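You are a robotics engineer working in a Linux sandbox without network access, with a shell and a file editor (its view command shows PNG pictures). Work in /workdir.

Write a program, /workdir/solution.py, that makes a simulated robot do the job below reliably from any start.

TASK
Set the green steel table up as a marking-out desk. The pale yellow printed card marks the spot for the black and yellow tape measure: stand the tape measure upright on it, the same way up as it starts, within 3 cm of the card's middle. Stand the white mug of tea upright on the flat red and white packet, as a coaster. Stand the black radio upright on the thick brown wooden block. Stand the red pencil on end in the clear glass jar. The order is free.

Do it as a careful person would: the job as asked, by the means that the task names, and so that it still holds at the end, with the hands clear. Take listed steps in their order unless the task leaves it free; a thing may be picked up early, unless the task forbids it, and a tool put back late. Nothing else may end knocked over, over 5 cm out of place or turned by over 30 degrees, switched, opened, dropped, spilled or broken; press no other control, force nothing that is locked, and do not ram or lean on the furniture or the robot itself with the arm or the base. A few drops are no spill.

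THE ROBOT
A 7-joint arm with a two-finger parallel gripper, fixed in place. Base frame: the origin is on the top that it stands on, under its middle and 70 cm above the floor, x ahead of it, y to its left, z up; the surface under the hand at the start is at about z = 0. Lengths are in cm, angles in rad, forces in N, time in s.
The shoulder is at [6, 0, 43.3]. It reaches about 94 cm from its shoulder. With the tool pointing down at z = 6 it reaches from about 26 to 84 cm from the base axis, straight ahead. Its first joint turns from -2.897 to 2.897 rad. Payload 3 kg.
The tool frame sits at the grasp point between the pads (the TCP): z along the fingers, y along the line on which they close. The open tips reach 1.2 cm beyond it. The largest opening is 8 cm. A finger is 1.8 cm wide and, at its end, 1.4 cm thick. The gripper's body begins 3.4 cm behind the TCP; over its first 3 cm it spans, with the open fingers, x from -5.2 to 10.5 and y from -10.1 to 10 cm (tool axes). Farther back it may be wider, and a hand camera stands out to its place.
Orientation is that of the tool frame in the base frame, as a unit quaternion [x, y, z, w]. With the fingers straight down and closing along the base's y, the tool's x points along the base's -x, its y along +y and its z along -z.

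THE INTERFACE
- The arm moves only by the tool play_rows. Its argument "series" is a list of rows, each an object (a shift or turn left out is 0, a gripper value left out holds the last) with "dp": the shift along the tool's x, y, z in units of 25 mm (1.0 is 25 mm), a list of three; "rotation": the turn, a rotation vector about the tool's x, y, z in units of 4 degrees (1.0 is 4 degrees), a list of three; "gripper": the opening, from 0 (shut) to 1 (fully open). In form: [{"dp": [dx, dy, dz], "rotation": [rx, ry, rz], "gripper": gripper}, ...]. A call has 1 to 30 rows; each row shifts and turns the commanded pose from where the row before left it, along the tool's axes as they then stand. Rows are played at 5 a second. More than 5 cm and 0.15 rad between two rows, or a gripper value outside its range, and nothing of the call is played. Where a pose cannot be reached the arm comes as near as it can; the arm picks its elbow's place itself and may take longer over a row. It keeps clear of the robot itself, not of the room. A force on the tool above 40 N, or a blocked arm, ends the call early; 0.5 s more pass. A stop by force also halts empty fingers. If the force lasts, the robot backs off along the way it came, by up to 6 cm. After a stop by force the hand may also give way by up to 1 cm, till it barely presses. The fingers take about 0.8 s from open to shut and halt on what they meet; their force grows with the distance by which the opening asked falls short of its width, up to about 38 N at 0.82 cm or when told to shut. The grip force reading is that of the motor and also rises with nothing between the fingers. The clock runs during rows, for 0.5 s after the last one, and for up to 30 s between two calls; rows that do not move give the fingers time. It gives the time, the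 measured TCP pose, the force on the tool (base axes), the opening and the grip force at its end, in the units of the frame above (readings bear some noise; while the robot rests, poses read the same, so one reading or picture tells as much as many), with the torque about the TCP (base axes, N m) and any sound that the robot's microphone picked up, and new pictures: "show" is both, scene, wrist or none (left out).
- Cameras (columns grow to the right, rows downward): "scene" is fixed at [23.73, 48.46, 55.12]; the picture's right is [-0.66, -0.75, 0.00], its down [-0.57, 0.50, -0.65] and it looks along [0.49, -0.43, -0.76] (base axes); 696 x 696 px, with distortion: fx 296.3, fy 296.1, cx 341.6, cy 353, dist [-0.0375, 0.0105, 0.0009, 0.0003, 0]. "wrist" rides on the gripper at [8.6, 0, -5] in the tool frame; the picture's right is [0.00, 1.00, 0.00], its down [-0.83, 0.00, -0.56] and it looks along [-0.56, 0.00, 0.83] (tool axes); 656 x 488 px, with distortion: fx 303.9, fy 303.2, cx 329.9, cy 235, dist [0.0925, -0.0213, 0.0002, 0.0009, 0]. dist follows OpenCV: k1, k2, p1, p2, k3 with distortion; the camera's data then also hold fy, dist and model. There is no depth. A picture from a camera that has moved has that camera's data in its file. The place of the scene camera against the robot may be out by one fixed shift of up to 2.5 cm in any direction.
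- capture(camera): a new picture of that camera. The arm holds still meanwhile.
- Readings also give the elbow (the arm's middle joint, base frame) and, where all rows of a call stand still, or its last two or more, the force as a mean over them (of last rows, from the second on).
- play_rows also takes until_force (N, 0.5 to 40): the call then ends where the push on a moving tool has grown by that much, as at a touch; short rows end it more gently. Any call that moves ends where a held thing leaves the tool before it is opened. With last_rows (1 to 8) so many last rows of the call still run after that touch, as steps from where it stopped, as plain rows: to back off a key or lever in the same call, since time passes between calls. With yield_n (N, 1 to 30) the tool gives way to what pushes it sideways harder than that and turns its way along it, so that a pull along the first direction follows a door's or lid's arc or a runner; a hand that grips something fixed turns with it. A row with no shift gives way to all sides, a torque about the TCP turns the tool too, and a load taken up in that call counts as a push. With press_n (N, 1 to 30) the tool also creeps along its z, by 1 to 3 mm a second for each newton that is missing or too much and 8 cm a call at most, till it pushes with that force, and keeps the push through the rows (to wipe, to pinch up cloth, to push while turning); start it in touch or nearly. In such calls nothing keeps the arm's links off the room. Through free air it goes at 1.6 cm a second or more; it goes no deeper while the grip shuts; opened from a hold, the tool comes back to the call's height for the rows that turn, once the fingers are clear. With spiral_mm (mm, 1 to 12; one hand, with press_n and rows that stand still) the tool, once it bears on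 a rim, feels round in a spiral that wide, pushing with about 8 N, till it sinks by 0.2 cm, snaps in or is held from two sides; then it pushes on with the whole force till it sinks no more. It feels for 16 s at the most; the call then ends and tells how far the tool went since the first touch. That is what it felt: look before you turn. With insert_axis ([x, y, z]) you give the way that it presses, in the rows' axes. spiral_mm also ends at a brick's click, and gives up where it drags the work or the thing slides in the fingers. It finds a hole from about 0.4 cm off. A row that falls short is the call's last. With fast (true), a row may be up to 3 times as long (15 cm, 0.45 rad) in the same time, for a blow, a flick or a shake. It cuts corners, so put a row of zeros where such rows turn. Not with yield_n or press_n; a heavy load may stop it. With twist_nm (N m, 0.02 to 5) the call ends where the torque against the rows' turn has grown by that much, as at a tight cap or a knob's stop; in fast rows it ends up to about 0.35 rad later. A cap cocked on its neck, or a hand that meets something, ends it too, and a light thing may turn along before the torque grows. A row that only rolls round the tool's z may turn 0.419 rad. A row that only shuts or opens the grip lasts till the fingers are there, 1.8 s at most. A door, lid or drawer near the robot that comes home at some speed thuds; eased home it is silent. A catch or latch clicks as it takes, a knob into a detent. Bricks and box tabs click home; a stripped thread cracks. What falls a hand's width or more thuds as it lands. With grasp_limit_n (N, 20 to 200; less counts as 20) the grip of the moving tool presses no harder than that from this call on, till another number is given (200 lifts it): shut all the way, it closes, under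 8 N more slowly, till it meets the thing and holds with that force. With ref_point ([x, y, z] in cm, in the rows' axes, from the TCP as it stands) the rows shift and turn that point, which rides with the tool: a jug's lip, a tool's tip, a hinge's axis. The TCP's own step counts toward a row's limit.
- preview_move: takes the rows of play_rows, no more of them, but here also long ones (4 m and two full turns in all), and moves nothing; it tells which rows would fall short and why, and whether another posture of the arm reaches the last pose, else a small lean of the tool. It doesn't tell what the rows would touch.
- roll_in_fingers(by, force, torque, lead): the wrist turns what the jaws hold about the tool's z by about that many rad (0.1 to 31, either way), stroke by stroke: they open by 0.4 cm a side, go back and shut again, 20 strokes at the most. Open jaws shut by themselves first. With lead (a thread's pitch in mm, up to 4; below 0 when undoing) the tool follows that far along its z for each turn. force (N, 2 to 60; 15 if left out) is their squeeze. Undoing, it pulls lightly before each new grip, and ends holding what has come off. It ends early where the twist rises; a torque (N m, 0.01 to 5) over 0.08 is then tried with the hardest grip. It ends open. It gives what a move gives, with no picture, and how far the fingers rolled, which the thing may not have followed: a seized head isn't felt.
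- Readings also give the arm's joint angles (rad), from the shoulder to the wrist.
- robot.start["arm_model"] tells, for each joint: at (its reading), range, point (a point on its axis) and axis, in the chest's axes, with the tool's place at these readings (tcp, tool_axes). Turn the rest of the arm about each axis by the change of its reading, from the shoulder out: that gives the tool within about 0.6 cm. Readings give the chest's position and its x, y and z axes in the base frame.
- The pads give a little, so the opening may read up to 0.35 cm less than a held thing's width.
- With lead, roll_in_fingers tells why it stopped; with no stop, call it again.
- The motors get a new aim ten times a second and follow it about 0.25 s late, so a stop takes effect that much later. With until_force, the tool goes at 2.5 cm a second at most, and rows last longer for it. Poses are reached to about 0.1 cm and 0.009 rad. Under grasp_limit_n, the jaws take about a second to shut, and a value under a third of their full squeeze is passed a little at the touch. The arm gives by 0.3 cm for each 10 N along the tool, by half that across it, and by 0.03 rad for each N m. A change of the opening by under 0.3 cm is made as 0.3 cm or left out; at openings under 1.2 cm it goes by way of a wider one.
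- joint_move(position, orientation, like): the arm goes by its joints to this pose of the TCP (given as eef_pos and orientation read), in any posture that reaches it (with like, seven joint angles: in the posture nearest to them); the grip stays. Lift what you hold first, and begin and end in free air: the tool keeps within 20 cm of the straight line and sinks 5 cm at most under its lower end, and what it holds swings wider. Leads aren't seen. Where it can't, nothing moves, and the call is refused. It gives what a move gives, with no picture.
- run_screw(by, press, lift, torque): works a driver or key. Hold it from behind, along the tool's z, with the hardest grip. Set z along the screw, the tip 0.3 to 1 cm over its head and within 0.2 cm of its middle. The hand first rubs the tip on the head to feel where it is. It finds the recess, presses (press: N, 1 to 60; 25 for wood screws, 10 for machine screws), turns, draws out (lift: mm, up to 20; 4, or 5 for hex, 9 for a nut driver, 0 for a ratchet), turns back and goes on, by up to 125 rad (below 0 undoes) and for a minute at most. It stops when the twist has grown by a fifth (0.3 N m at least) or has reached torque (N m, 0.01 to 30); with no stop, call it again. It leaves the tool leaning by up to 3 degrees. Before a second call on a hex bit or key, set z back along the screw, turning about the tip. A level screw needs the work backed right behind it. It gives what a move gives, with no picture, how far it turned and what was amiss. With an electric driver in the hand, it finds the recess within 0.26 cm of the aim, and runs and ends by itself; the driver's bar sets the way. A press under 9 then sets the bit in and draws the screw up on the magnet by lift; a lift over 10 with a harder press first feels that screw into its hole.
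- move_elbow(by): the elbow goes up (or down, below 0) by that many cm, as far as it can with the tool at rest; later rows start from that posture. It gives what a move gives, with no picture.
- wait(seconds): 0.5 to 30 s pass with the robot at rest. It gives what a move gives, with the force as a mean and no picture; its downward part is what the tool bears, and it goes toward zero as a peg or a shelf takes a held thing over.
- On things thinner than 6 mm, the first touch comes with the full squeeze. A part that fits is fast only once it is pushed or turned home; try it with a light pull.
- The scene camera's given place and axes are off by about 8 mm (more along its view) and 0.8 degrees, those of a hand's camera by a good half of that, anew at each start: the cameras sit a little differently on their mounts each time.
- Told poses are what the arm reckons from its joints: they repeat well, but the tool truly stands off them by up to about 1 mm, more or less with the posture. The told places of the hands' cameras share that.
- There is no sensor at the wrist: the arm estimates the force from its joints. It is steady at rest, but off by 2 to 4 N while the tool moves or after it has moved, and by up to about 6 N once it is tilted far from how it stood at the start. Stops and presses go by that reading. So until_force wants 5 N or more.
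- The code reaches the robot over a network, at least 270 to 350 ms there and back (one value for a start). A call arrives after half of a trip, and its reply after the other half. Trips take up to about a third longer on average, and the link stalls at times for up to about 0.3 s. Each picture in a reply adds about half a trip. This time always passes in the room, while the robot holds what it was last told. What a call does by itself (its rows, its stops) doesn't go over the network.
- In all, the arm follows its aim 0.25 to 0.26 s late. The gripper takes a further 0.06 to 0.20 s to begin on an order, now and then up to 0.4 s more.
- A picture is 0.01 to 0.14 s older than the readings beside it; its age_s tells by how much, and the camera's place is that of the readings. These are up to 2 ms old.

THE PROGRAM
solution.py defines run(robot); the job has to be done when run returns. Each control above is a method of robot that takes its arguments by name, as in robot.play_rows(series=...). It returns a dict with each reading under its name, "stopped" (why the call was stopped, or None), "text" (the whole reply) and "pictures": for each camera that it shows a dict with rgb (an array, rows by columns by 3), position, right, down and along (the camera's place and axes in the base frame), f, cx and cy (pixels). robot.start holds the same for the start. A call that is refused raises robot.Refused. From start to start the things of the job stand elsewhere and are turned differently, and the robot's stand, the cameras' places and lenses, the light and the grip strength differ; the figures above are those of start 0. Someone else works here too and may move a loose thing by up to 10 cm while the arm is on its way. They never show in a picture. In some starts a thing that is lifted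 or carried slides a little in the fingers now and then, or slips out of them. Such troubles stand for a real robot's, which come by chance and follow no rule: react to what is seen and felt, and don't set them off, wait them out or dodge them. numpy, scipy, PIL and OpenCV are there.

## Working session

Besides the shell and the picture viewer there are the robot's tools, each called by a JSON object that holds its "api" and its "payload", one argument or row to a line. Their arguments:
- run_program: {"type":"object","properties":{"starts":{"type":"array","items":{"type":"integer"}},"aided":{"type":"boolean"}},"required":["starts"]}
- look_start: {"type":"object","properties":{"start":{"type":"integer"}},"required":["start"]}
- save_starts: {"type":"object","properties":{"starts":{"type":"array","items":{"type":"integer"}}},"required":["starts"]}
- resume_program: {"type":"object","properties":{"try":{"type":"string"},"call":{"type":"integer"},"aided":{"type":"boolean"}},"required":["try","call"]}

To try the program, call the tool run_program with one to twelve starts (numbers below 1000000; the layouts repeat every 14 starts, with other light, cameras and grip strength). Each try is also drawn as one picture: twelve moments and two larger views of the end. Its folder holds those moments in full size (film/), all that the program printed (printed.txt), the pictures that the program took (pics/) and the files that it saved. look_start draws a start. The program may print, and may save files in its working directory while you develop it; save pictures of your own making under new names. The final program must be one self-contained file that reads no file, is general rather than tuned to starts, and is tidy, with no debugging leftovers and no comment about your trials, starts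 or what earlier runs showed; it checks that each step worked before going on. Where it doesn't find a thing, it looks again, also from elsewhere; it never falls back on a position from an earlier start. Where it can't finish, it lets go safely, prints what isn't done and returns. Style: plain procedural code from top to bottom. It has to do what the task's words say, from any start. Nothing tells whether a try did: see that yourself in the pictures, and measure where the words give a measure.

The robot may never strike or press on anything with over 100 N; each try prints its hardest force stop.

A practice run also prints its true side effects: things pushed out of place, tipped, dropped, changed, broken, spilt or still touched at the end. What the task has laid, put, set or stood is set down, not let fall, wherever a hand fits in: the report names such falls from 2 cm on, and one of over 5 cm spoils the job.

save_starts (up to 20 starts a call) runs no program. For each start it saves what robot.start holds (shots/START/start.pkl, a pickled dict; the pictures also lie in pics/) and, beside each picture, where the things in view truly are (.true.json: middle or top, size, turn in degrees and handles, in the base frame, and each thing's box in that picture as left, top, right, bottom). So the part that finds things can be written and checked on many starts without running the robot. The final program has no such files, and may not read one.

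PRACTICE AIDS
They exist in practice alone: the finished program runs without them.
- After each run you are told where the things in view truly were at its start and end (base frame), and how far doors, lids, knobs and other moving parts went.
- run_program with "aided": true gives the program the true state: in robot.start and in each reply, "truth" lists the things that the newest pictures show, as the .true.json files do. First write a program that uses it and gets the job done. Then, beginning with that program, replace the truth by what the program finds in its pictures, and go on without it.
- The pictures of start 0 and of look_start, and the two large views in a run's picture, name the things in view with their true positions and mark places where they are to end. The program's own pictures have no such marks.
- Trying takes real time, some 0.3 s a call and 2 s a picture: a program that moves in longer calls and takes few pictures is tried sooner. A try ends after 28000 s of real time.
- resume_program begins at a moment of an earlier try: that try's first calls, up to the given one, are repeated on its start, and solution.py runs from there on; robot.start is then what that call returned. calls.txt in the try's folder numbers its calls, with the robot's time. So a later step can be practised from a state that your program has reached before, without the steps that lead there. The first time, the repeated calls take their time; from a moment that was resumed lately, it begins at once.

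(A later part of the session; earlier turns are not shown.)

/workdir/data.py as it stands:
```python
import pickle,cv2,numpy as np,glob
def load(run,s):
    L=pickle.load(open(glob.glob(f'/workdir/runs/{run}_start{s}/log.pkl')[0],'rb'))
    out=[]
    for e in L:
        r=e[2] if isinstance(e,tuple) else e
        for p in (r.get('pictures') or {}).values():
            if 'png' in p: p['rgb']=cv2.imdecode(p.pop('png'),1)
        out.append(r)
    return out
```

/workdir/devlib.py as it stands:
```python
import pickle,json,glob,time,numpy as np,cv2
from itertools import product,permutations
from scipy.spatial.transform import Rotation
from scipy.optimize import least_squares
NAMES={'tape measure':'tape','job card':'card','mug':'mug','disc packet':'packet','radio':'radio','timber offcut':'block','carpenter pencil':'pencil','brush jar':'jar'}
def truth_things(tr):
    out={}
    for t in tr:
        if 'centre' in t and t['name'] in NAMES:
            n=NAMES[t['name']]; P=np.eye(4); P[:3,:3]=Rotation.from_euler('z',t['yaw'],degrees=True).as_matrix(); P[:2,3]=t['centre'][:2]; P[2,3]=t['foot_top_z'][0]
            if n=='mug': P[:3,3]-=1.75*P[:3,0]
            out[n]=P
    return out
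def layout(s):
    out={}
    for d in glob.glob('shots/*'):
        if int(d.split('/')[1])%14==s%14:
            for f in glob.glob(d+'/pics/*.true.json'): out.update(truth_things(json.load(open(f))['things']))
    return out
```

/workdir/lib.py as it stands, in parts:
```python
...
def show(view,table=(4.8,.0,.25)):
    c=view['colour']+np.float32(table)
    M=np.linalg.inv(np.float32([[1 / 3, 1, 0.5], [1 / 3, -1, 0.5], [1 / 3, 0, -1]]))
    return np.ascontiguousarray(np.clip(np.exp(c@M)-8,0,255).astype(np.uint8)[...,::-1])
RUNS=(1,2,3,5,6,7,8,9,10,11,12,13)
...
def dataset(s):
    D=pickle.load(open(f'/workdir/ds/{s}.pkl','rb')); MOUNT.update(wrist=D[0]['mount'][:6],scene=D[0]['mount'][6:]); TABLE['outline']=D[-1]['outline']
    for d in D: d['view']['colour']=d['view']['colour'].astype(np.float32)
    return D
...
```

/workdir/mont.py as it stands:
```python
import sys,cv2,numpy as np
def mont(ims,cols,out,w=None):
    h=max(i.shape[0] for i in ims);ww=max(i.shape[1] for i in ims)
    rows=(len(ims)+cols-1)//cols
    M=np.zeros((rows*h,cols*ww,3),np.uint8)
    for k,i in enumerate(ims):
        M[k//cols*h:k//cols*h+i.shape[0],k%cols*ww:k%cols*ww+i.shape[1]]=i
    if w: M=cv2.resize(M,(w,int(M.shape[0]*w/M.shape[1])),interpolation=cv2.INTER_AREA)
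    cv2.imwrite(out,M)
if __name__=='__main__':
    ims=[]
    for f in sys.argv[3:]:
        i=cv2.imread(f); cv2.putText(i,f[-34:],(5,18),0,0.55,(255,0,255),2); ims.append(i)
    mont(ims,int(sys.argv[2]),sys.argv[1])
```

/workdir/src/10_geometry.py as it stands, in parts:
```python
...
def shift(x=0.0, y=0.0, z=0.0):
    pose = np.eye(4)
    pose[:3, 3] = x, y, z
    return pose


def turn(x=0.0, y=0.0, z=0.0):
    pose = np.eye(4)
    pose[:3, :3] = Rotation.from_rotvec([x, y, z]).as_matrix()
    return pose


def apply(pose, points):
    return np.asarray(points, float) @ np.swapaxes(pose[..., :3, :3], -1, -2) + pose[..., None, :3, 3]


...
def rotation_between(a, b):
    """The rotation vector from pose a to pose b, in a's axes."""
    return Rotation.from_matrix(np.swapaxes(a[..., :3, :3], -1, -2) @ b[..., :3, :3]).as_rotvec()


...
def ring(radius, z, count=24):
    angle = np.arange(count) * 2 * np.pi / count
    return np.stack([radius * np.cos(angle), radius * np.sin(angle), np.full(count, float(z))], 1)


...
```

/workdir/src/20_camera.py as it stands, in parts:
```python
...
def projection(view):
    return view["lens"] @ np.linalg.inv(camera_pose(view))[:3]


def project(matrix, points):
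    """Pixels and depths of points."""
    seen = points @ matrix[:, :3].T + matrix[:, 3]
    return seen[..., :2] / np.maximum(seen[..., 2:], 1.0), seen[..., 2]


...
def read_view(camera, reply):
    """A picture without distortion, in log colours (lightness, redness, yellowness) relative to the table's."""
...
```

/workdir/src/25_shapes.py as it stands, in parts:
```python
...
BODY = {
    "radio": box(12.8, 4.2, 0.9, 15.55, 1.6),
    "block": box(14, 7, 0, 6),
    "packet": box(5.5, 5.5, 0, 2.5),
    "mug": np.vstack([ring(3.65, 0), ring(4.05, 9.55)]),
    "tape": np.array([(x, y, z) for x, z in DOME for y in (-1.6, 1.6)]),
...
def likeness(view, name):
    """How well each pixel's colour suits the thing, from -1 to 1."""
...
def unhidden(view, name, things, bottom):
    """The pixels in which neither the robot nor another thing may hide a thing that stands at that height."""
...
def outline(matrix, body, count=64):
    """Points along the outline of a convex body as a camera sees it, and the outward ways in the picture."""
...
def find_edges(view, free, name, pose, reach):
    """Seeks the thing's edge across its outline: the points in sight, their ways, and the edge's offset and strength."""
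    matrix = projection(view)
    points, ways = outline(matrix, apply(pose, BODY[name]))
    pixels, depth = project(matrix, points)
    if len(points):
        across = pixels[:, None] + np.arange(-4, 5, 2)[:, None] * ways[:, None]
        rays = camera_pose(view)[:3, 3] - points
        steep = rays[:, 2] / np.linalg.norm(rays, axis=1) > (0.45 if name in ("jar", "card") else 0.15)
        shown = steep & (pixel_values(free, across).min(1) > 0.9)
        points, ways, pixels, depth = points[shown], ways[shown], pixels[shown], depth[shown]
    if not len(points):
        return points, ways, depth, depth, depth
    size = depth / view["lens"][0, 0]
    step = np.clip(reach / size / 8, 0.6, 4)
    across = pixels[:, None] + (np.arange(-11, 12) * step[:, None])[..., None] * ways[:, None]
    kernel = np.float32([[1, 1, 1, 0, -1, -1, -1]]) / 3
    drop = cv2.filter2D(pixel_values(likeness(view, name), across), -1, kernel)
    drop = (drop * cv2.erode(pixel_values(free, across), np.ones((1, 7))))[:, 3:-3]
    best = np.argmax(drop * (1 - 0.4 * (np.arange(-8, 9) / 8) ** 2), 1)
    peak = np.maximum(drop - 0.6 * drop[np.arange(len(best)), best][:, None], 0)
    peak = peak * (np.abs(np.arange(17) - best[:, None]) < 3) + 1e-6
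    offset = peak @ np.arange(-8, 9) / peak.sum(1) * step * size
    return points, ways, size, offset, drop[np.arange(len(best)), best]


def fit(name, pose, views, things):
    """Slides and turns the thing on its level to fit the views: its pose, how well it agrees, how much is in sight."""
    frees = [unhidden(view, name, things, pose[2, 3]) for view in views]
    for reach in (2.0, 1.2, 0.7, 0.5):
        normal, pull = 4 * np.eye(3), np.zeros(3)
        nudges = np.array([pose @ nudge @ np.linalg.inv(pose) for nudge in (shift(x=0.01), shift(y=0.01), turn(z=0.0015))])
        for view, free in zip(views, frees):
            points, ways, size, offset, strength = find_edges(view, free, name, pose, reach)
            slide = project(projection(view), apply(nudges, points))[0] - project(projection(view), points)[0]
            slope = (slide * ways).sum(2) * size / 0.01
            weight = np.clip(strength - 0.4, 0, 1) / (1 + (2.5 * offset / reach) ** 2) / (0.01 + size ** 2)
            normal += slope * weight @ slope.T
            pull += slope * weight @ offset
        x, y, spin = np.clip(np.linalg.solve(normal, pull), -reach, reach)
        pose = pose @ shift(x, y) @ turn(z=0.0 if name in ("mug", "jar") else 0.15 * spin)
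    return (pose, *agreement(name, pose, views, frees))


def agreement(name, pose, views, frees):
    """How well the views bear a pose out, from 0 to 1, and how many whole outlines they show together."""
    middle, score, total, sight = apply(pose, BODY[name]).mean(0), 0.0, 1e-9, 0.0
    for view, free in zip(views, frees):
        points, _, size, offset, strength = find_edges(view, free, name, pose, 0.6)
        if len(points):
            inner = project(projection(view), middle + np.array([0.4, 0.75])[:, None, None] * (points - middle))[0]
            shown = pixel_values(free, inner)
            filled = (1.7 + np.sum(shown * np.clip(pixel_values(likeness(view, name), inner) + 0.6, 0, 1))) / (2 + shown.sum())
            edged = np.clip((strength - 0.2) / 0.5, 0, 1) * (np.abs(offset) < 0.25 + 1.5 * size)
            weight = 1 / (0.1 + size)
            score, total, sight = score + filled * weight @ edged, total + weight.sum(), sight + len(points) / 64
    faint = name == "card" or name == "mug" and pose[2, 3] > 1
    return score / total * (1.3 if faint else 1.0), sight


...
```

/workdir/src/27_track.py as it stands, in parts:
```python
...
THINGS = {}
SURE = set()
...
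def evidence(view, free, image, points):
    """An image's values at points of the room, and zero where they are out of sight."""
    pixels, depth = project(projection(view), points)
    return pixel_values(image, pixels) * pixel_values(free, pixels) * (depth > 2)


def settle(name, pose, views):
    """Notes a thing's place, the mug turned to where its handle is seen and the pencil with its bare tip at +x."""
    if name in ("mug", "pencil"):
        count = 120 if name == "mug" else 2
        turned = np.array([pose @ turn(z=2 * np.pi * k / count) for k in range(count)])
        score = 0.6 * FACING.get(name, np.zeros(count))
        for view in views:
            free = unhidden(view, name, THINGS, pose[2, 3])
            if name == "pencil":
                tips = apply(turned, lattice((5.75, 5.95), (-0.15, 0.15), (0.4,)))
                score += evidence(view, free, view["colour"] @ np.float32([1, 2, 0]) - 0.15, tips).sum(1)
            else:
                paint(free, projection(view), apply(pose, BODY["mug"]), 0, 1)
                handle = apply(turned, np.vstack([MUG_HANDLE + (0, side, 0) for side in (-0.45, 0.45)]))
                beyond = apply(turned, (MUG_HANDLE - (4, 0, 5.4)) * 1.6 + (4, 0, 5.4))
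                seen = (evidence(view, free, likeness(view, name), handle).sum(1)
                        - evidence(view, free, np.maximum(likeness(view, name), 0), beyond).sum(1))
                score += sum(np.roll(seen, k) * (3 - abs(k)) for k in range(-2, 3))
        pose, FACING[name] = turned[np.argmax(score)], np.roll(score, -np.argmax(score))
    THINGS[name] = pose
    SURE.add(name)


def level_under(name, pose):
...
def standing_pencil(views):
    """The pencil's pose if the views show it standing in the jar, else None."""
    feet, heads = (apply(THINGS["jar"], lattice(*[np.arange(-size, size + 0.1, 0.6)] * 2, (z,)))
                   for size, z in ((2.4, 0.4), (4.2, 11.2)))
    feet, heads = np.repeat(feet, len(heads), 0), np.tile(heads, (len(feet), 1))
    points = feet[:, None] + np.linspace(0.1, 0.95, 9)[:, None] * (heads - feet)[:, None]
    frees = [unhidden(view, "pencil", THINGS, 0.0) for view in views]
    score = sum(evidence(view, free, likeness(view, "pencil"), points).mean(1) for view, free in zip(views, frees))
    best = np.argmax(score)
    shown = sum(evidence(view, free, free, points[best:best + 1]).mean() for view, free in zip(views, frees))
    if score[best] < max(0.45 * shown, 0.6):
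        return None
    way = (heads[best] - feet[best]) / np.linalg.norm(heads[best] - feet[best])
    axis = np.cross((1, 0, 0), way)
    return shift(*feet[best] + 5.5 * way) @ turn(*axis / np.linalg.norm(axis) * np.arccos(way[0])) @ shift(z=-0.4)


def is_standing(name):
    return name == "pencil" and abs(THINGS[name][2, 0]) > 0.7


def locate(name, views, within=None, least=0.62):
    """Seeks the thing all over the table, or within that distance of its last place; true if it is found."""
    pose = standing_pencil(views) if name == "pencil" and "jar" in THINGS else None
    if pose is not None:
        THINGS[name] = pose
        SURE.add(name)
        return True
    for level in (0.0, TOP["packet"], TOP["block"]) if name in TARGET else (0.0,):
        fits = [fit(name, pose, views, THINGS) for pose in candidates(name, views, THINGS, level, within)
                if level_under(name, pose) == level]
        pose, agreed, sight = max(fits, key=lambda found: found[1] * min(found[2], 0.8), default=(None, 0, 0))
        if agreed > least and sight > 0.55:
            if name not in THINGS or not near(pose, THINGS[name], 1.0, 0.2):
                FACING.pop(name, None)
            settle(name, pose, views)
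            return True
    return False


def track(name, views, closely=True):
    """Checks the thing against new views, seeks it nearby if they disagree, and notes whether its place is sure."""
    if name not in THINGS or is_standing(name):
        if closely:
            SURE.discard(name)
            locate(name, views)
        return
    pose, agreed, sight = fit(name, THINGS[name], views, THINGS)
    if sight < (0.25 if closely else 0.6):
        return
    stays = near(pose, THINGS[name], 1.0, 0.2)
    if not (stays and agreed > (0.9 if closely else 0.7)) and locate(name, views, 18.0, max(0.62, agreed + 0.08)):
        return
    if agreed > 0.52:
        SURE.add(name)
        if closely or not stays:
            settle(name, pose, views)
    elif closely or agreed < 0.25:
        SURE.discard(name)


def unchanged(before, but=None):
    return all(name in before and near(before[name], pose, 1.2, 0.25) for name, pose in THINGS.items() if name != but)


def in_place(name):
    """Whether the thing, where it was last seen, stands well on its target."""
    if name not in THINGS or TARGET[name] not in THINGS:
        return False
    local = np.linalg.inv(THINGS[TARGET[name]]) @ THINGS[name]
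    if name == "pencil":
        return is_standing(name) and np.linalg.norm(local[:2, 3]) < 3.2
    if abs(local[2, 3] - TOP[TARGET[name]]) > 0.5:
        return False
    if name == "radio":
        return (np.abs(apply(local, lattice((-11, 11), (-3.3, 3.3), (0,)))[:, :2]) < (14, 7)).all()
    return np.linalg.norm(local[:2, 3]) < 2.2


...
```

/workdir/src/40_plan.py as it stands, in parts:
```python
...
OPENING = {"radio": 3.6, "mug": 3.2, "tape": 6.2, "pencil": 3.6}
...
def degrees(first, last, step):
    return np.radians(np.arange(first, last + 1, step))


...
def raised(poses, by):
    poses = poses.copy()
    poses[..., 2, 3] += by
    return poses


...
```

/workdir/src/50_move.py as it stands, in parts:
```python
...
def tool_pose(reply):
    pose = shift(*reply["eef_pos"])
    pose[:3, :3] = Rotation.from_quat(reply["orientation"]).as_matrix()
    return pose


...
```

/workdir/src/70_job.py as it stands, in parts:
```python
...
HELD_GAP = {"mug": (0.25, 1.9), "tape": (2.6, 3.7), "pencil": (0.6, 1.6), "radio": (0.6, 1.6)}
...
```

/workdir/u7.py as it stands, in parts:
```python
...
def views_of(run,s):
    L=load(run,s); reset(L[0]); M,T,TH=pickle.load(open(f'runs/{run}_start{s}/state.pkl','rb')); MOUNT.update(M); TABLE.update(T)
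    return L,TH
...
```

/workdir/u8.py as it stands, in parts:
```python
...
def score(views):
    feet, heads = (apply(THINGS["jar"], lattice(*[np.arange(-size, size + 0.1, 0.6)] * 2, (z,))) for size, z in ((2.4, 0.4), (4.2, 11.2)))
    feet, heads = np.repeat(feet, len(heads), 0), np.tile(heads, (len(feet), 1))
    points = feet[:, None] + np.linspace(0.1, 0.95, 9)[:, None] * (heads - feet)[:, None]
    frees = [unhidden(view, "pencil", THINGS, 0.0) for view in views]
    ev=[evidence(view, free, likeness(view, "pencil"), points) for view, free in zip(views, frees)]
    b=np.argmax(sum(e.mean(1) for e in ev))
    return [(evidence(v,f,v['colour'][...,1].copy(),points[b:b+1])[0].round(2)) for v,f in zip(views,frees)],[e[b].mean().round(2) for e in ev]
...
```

View /workdir/v/a.png

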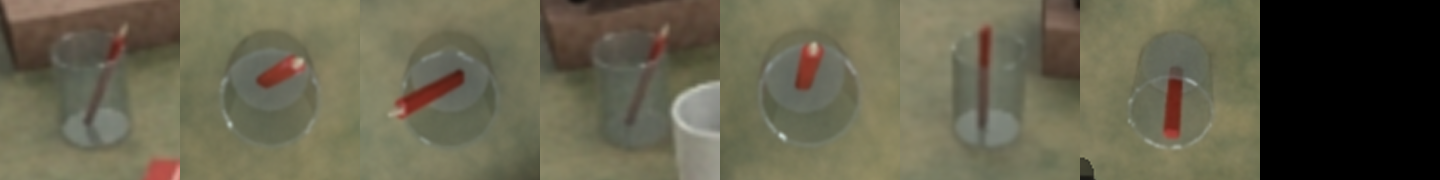

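```bash
cd /workdir && cp -r src src_v1 && python3 - <<'E'
p='src/25_shapes.py'; s=open(p).read()
a=s.index('def fit('); b=s.index('def agreement(')
s=s[:a]+'''def nudged(name, pose, tool, x, y, spin):
    """The thing slid and turned on its level, or between the fingers if a tool that holds it is given."""
    if tool is not None:
        return tool @ shift(x, 0, y) @ turn(y=0.15 * spin) @ np.linalg.inv(tool) @ pose
    return pose @ shift(x, y) @ turn(z=0.0 if name in ("mug", "jar") else 0.15 * spin)


def fit(name, pose, views, things, tool=None):
    """Nudges the thing to fit the views: gives its pose, how well it agrees, and how much of it is in sight."""
    frees = [unhidden(view, name, things, pose[2, 3]) for view in views]
    for reach in (2.0, 1.2, 0.7, 0.5):
        normal, pull = 4 * np.eye(3), np.zeros(3)
        nudges = np.array([nudged(name, pose, tool, *step) for step in 0.01 * np.eye(3)]) @ np.linalg.inv(pose)
        for view, free in zip(views, frees):
            points, ways, size, offset, strength = find_edges(view, free, name, pose, reach)
            slide = project(projection(view), apply(nudges, points))[0] - project(projection(view), points)[0]
            slope = (slide * ways).sum(2) * size / 0.01
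            weight = np.clip(strength - 0.4, 0, 1) / (1 + (2.5 * offset / reach) ** 2) / (0.01 + size ** 2)
            normal += slope * weight @ slope.T
            pull += slope * weight @ offset
        pose = nudged(name, pose, tool, *np.clip(np.linalg.solve(normal, pull), -reach, reach))
    return (pose, *agreement(name, pose, views, frees))


'''+s[b:]
s=s.replace('step = np.clip(reach / size / 8, 0.6, 4)','step = np.clip(reach / size / 8, 1.0 if name == "jar" else 0.6, 4)')
s=s.replace('faint = name == "card" or name == "mug" and pose[2, 3] > 1','faint = name in ("card", "jar") or name == "mug" and pose[2, 3] > 1')
open(p,'w').write(s)
p='src/27_track.py'; s=open(p).read()
a=s.index('    frees = [unhidden(view, "pencil"'); b=s.index('    way = (heads[best]')
s=s[:a]+'''    score = sum(evidence(view, unhidden(view, "pencil", THINGS, 0.0), np.maximum(likeness(view, "pencil"), 0), points).mean(1)
                for view in views)
    best = np.argmax(score)
    if score[best] < 0.55:
        return None
'''+s[b:]
s=s.replace('''        THINGS[name] = pose
        SURE.add(name)
        return True
    for level''','''        THINGS[name] = pose
        SURE.update((name, "jar"))
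        return True
    for level''')
s=s.replace("if agreed > least and sight > 0.55:","if agreed > max(least, 0.8 * (name == \"pencil\")) and sight > 0.55:")
s=s.replace('''    if name not in THINGS or is_standing(name):
        if closely:''','''    if name == "jar" and in_place("pencil"):
        name = "pencil"
    if name not in THINGS or is_standing(name):
        if closely:''')
s=s.replace("return is_standing(name) and np.linalg.norm(local[:2, 3]) < 3.2","return is_standing(name) and np.linalg.norm(local[:3, 3] - (0, 0, 5.7)) < 3.2")
s=s.replace('''def unchanged(''','''def seat_in_hand(name, grasp, view):
    """The grasp as the hand camera shows it, for the thing may have slid down or swung round in the fingers."""
    tool = view["tool"]
    guesses = [raised(tool @ np.linalg.inv(grasp), -drop) for drop in (0.0, 1.2, 2.4)]
    if name == "pencil":
        guesses[1:] = [tool @ turn(y=angle) @ np.linalg.inv(grasp) for angle in degrees(-84, 84, 12)]
    fits = [fit(name, guess, [view], {}, tool) for guess in guesses]
    pose, agreed, sight = max(fits, key=lambda found: found[1] * min(found[2], 0.3) + 0.02 * (found is fits[0]))
    return np.linalg.inv(pose) @ tool if agreed > 0.5 and sight > 0.2 else grasp


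def unchanged(''')
open(p,'w').write(s)
E
cat > u9.py <<'E'
# in-hand fit on recorded runs
from u7 import *
for run,ss in (('007',(0,2,3,4,5,7,8)),('006',(1,))):
  for s in ss:
    L,TH=views_of(run,s); print(s,end=': ')
    for i,r in enumerate(L):
        if r.get('pictures') and 'things' in r and .3<r['finger_gap']<3.22:
            tool=tool_pose(r); T=r['things']
            for n in ('mug','tape','pencil'):
                lo,hi=HELD_GAP[n]
                g=np.linalg.inv(T[n])@tool if n in T else None
                if g is not None and lo<r['finger_gap']<hi and abs(r['finger_gap']-OPENING[n])>.1 and np.linalg.norm(g[:3,3])<9.5 and (n!='mug' or r['finger_gap']<.9):
                    v=read_view('wrist',r); g2=seat_in_hand(n,g,v); P=tool@np.linalg.inv(g2); q=agreement(n,P,[v],[unhidden(v,n,{},0)])
                    print('%s %s a%.0f q%.2f s%.2f'%(n[0],(g2-g)[:3,3].round(1),np.degrees(rotation_between(g,g2)[1]),*q),end=' | ')
    print()
E
python3 u9.py
cat > u10.py <<'E'
from u7 import *
rng=np.random.default_rng(0)
for run,ss in (('007',(0,2,3,4,5,7,8)),('006',(1,))):
  for s in ss:
    L,TH=views_of(run,s); J=[r for r in L if 'jar' in r.get('things',{})][0]['things']['jar']; t={'wrist':[],'scene':[]}; w=[]
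    for r in L:
        T=r.get('things') or {}
        if 'pencil' in T and np.linalg.norm((T['pencil']-J)[:2,3])<4: break
        for cam in r.get('pictures') or ():
            v=read_view(cam,r); P,q,sight=fit('jar',J,[v],T)
            if sight>.25: t[cam].append(q)
            a=rng.uniform(0,6.3); d=rng.uniform(4,10); P,q,sight=fit('jar',J@shift(d*np.cos(a),d*np.sin(a)),[v],T)
            if sight>.25 and np.linalg.norm((P-J)[:2,3])>2: w.append(q)
    print(s,{c:np.percentile(x,[0,10,50]).round(2).tolist() for c,x in t.items() if x},'wrong',np.percentile(w,[50,90,100]).round(2))
E
python3 u10.py
```

```text
0: p [0. 0. 0.] a0 q0.95 s0.03 | p [0. 0. 0.] a0 q0.00 s0.03 | m [0.1 0.1 1.1] a3 q0.94 s0.56 | m [0.1 0.1 0.8] a4 q0.94 s0.53 | t [ 0.1 -0.  -0.1] a-1 q1.00 s0.52 | t [ 0.1  0.  -0.1] a-1 q0.97 s0.53 | 
2: m [0.2 0.  0.1] a1 q0.86 s0.69 | m [0.3 0.1 0.1] a-3 q0.69 s0.67 | t [0. 0. 0.] a0 q0.17 s0.48 | t [-4.   1.2  0.8] a-33 q0.53 s0.69 | p [-0.1  0.   0.1] a-24 q0.55 s0.45 | p [0. 0. 0.] a0 q0.99 s0.17 | 
3: t [ 0.3  0.  -0.1] a15 q1.00 s0.50 | t [ 0.3 -0.  -0.1] a12 q1.00 s0.48 | p [-0.2  0.  -0.3] a-0 q1.00 s0.62 | p [0. 0. 0.] a0 q0.98 s0.11 | p [ 0.3 -0.  -0.2] a-1 q1.00 s0.67 | p [ 0.4  0.  -0.3] a0 q1.00 s0.69 | m [ 0.2 -0.1  0.5] a-0 q0.71 s0.55 | m [0. 0. 0.] a0 q0.41 s0.50 | p [0. 0. 0.] a0 q0.95 s0.03 | p [0. 0. 0.] a0 q0.00 s0.03 | 
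4: t [-0.1 -0.  -0.2] a5 q0.99 s0.62 | t [-0.1  0.  -0.2] a4 q1.00 s0.62 | p [-0.2 -0.   0.3] a-1 q1.00 s0.72 | p [0. 0. 0.] a0 q0.98 s0.12 | p [0. 0. 0.] a0 q0.00 s0.12 | m [ 0.2 -0.1  0.4] a0 q0.67 s0.67 | m [ 0.2 -0.1  0.3] a-3 q0.77 s0.67 | 
5: t [-0.  -0.  -0.1] a4 q1.00 s0.53 | t [-0.  -0.  -0.1] a5 q1.00 s0.55 | p [0. 0. 0.] a0 q0.98 s0.09 | p [0. 0. 0.] a0 q0.00 s0.09 | m [ 0.1 -0.1  2.6] a6 q0.73 s0.69 | m [ 0.2 -0.2  2.5] a4 q0.63 s0.72 | m [ 0.2 -0.2  2.4] a4 q0.62 s0.70 | 
7: t [ 0.2  0.  -0.1] a-1 q0.90 s0.64 | t [ 0.   0.  -0.2] a-0 q0.85 s0.64 | m [0.  0.  1.1] a-3 q0.85 s0.73 | m [-0.1 -0.   1. ] a-1 q0.80 s0.73 | p [0.4 0.  1. ] a0 q0.96 s0.78 | p [0. 0. 0.] a0 q0.98 s0.11 | p [0. 0. 0.] a0 q0.00 s0.11 | 
8: t [0.  0.  0.1] a4 q0.82 s0.66 | t [0.1 0.  0. ] a2 q0.80 s0.66 | p [ 0.  -0.   0.2] a0 q1.00 s0.62 | p [0. 0. 0.] a0 q0.98 s0.11 | p [0. 0. 0.] a0 q0.00 s0.09 | 
1: p [0.4 0.  0.5] a1 q1.00 s0.56 | p [0. 0. 0.] a0 q0.96 s0.05 | p [0. 0. 0.] a0 q0.00 s0.09 | m [-0.2 -0.1  1.7] a1 q0.83 s0.59 | m [0. 0. 0.] a0 q0.64 s0.48 | t [-0.1  0.   0.1] a9 q0.93 s0.53 | t [-0.1 -0.  -0.1] a8 q1.00 s0.52 | 
0 {'wrist': [1.21, 1.22, 1.25], 'scene': [1.04, 1.08, 1.16]} wrong [0.   0.16 0.35]
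2 {'wrist': [0.96, 1.05, 1.1], 'scene': [0.98, 1.02, 1.05]} wrong [0.   0.56 0.68]
3 {'wrist': [1.03, 1.19, 1.26], 'scene': [0.35, 0.37, 0.41]} wrong [0.   0.02 0.16]
4 {'wrist': [0.67, 0.9, 1.1], 'scene': [1.17, 1.2, 1.26]} wrong [0.   0.15 0.29]
5 {'wrist': [1.14, 1.18, 1.26], 'scene': [1.29, 1.3, 1.3]} wrong [0.   0.06 0.11]
7 {'wrist': [0.24, 0.46, 1.27], 'scene': [1.3, 1.3, 1.3]} wrong [0.   0.1  0.38]
8 {'wrist': [0.94, 1.1, 1.2], 'scene': [1.29, 1.29, 1.3]} wrong [0.   0.04 0.12]
1 {'wrist': [0.69, 0.79, 1.08], 'scene': [1.28, 1.28, 1.28]} wrong [0.03 0.4  0.53]
```

```bash
cd /workdir && cat > u11.py <<'E'
from u7 import *
o=[]
for run,s,n,ks in (('007',0,'mug',(0,)),('006',1,'mug',(0,)),('007',3,'mug',(1,)),('007',2,'tape',(0,1)),('007',2,'pencil',(0,1)),('007',0,'pencil',(0,1))):
    L,TH=views_of(run,s); k=0
    for i,r in enumerate(L):
        if r.get('pictures') and 'things' in r and .3<r['finger_gap']<3.22:
            tool=tool_pose(r); T=r['things']; lo,hi=HELD_GAP[n]; g=np.linalg.inv(T[n])@tool
            if lo<r['finger_gap']<hi and abs(r['finger_gap']-OPENING[n])>.1 and np.linalg.norm(g[:3,3])<9.5 and (n!='mug' or r['finger_gap']<.9):
                if k in ks:
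                    v=read_view('wrist',r); g2=seat_in_hand(n,g,v); P=tool@np.linalg.inv(g2)
                    im=show(v); m=likeness(v,n)>0; im[m]=im[m]*.7+np.array([70,30,0]); im[v['free']==0]//=2
                    for Q,c in ((T[n],(255,0,255)),(P,(0,255,0))):
                        px=project(projection(v),outline(projection(v),apply(Q,BODY[n]))[0])[0]
                        for p in px: cv2.circle(im,tuple(np.clip(p,-99,999).astype(int).tolist()),2,c,-1)
                    o.append(cv2.resize(im,None,fx=.7,fy=.7,interpolation=cv2.INTER_AREA))
                k+=1
mont(o,3,'v/a.png')
E
python3 u11.py
```

```text
(no output)
```

View /workdir/v/a.png

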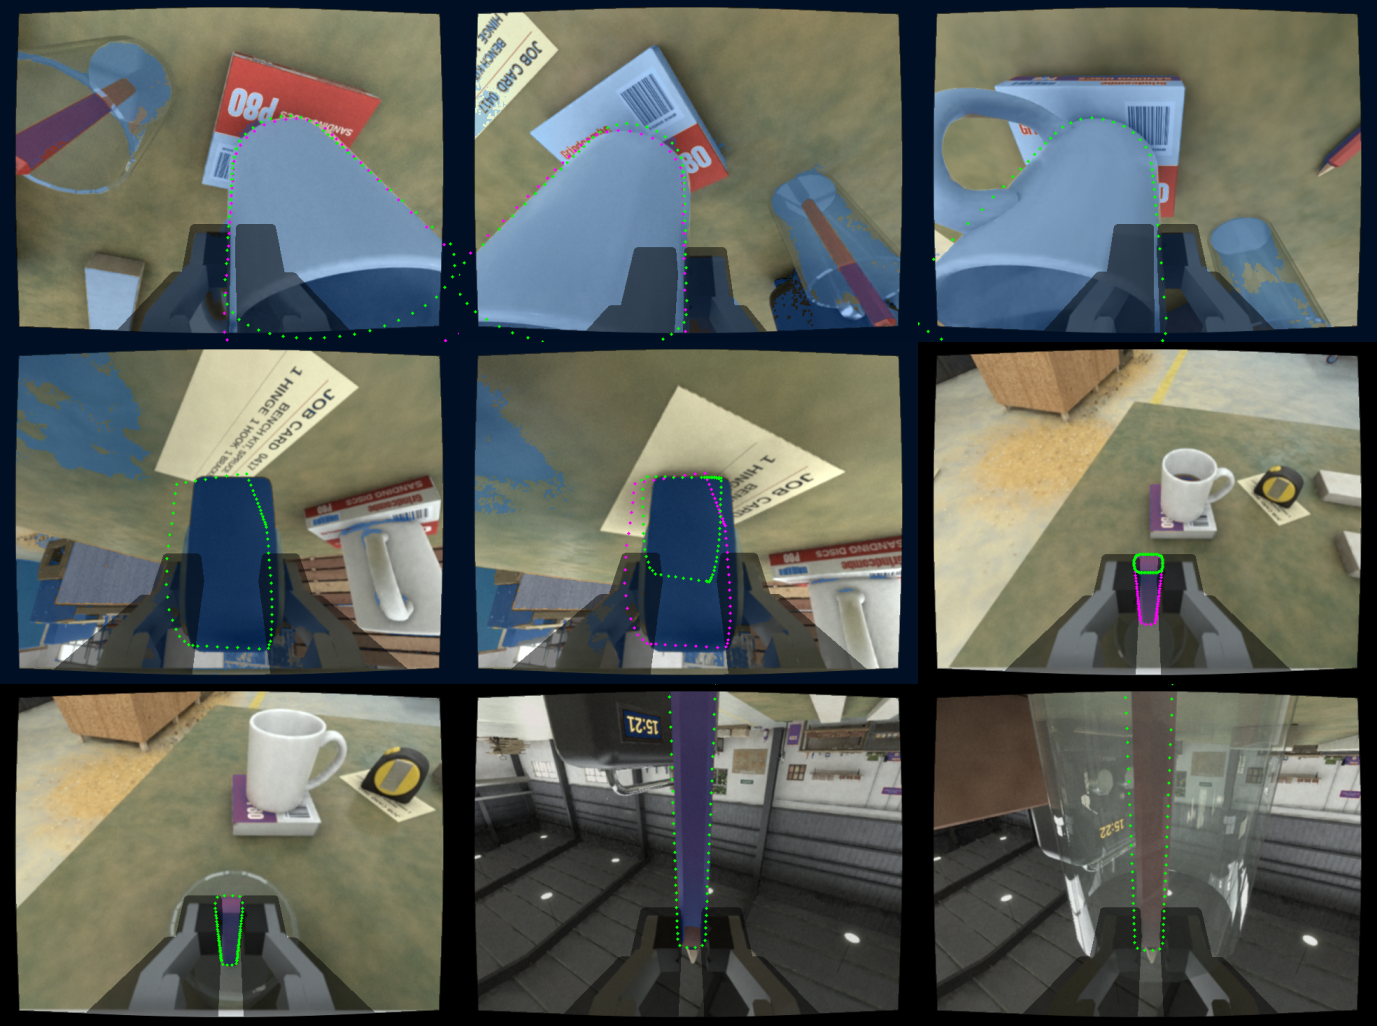

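```bash
cd /workdir && python3 - <<'E'
p='src/25_shapes.py'; s=open(p).read(); old=open('src_v1/25_shapes.py').read()
s=s[:s.index('def nudged(')]+old[old.index('def fit('):old.index('def agreement(')]+s[s.index('def agreement('):]
open(p,'w').write(s)
p='src/27_track.py'; s=open(p).read()
a=s.index('def seat_in_hand('); b=s.index('def unchanged(')
s=s[:a]+'''def mug_slide(grasp, view):
    """How far the mug has slid down in the fingers, told by where its light rim meets its dark inside."""
    drops = np.arange(-0.3, 3.2, 0.1)
    poses = np.array([raised(view["tool"] @ np.linalg.inv(grasp), -drop) for drop in drops])
    free, light = view["free"].astype(np.float32), view["colour"][..., 0].copy()
    rim, inside = (apply(poses, ring(size, 9.5, 72)) for size in (3.8, 3.35))
    shown = evidence(view, free, free, rim) * evidence(view, free, free, inside)
    contrast = np.clip(evidence(view, free, light, rim) - evidence(view, free, light, inside), -0.3, 0.6)
    return drops[np.argmax((shown * contrast).sum(1) / (shown.sum(1) + 4))]


'''+s[b:]
open(p,'w').write(s)
E
cat > u9.py <<'E'
from u7 import *
for run,ss in (('007',(0,2,3,4,5,7,8)),('006',(1,2))):
  for s in ss:
    L,TH=views_of(run,s); print(s,end=': ')
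    for i,r in enumerate(L):
        if r.get('pictures') and 'things' in r and .3<r['finger_gap']<.9:
            print('%.1f'%mug_slide(np.linalg.inv(r['things']['mug'])@tool_pose(r),read_view('wrist',r)),end=' ')
    print(end='| ')
print()
for s in RUNS:
    D=dataset(s); print(s,end=': ')
    for d in D:
        if .3<d['gap']<.9 and d['view']['camera']=='wrist' and np.linalg.norm((d['T']['mug']-d['tool'])[:2,3])<6:
            v=dict(d['view'],tool=d['tool']); print('%.1f'%mug_slide(np.linalg.inv(raised(d['T']['mug'],1.0))@d['tool'],v),end=' ')
    print(end='| ')
E
python3 u9.py
```

```text
0: 0.1 0.1 | 2: 0.1 0.0 | 3: 0.1 0.1 | 4: 0.3 0.3 | 5: 2.6 2.7 2.6 | 7: 1.1 1.1 | 8: | 1: 0.0 0.0 | 2: 0.1 0.1 | 
1: 0.9 0.8 0.8 0.8 | 2: 1.0 0.9 0.9 0.9 | 3: 1.1 0.8 0.9 0.8 | 5: 2.9 | 6: 2.9 -0.1 2.8 3.0 | 7: 0.9 0.7 0.8 0.9 | 8: 1.0 0.6 0.7 0.7 | 9: 0.5 0.6 0.3 0.3 | 10: 0.9 | 11: 0.9 0.8 0.8 0.9 | 12: 1.1 0.9 1.0 1.0 | 13: 0.5 | 
```

```bash
cd /workdir && cat > u12.py <<'E'
from lib import *
o=[]
for s in (5,6,9):
    k=0
    for d in dataset(s):
        if .3<d['gap']<.9 and d['view']['camera']=='wrist' and np.linalg.norm((d['T']['mug']-d['tool'])[:2,3])<6:
            k+=1
            if k not in (1,3): continue
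            v=d['view']; im=show(v); im[v['free']==0]//=2
            for p in project(projection(v),apply(d['T']['mug'],ring(3.8,9.5,72)))[0]: cv2.circle(im,tuple(np.clip(p,-99,999).astype(int).tolist()),2,(255,0,255),-1)
            o.append(cv2.resize(im,None,fx=.5,fy=.5,interpolation=cv2.INTER_AREA))
mont(o,5,'v/a.png')
E
python3 u12.py
```

```text
(no output)
```

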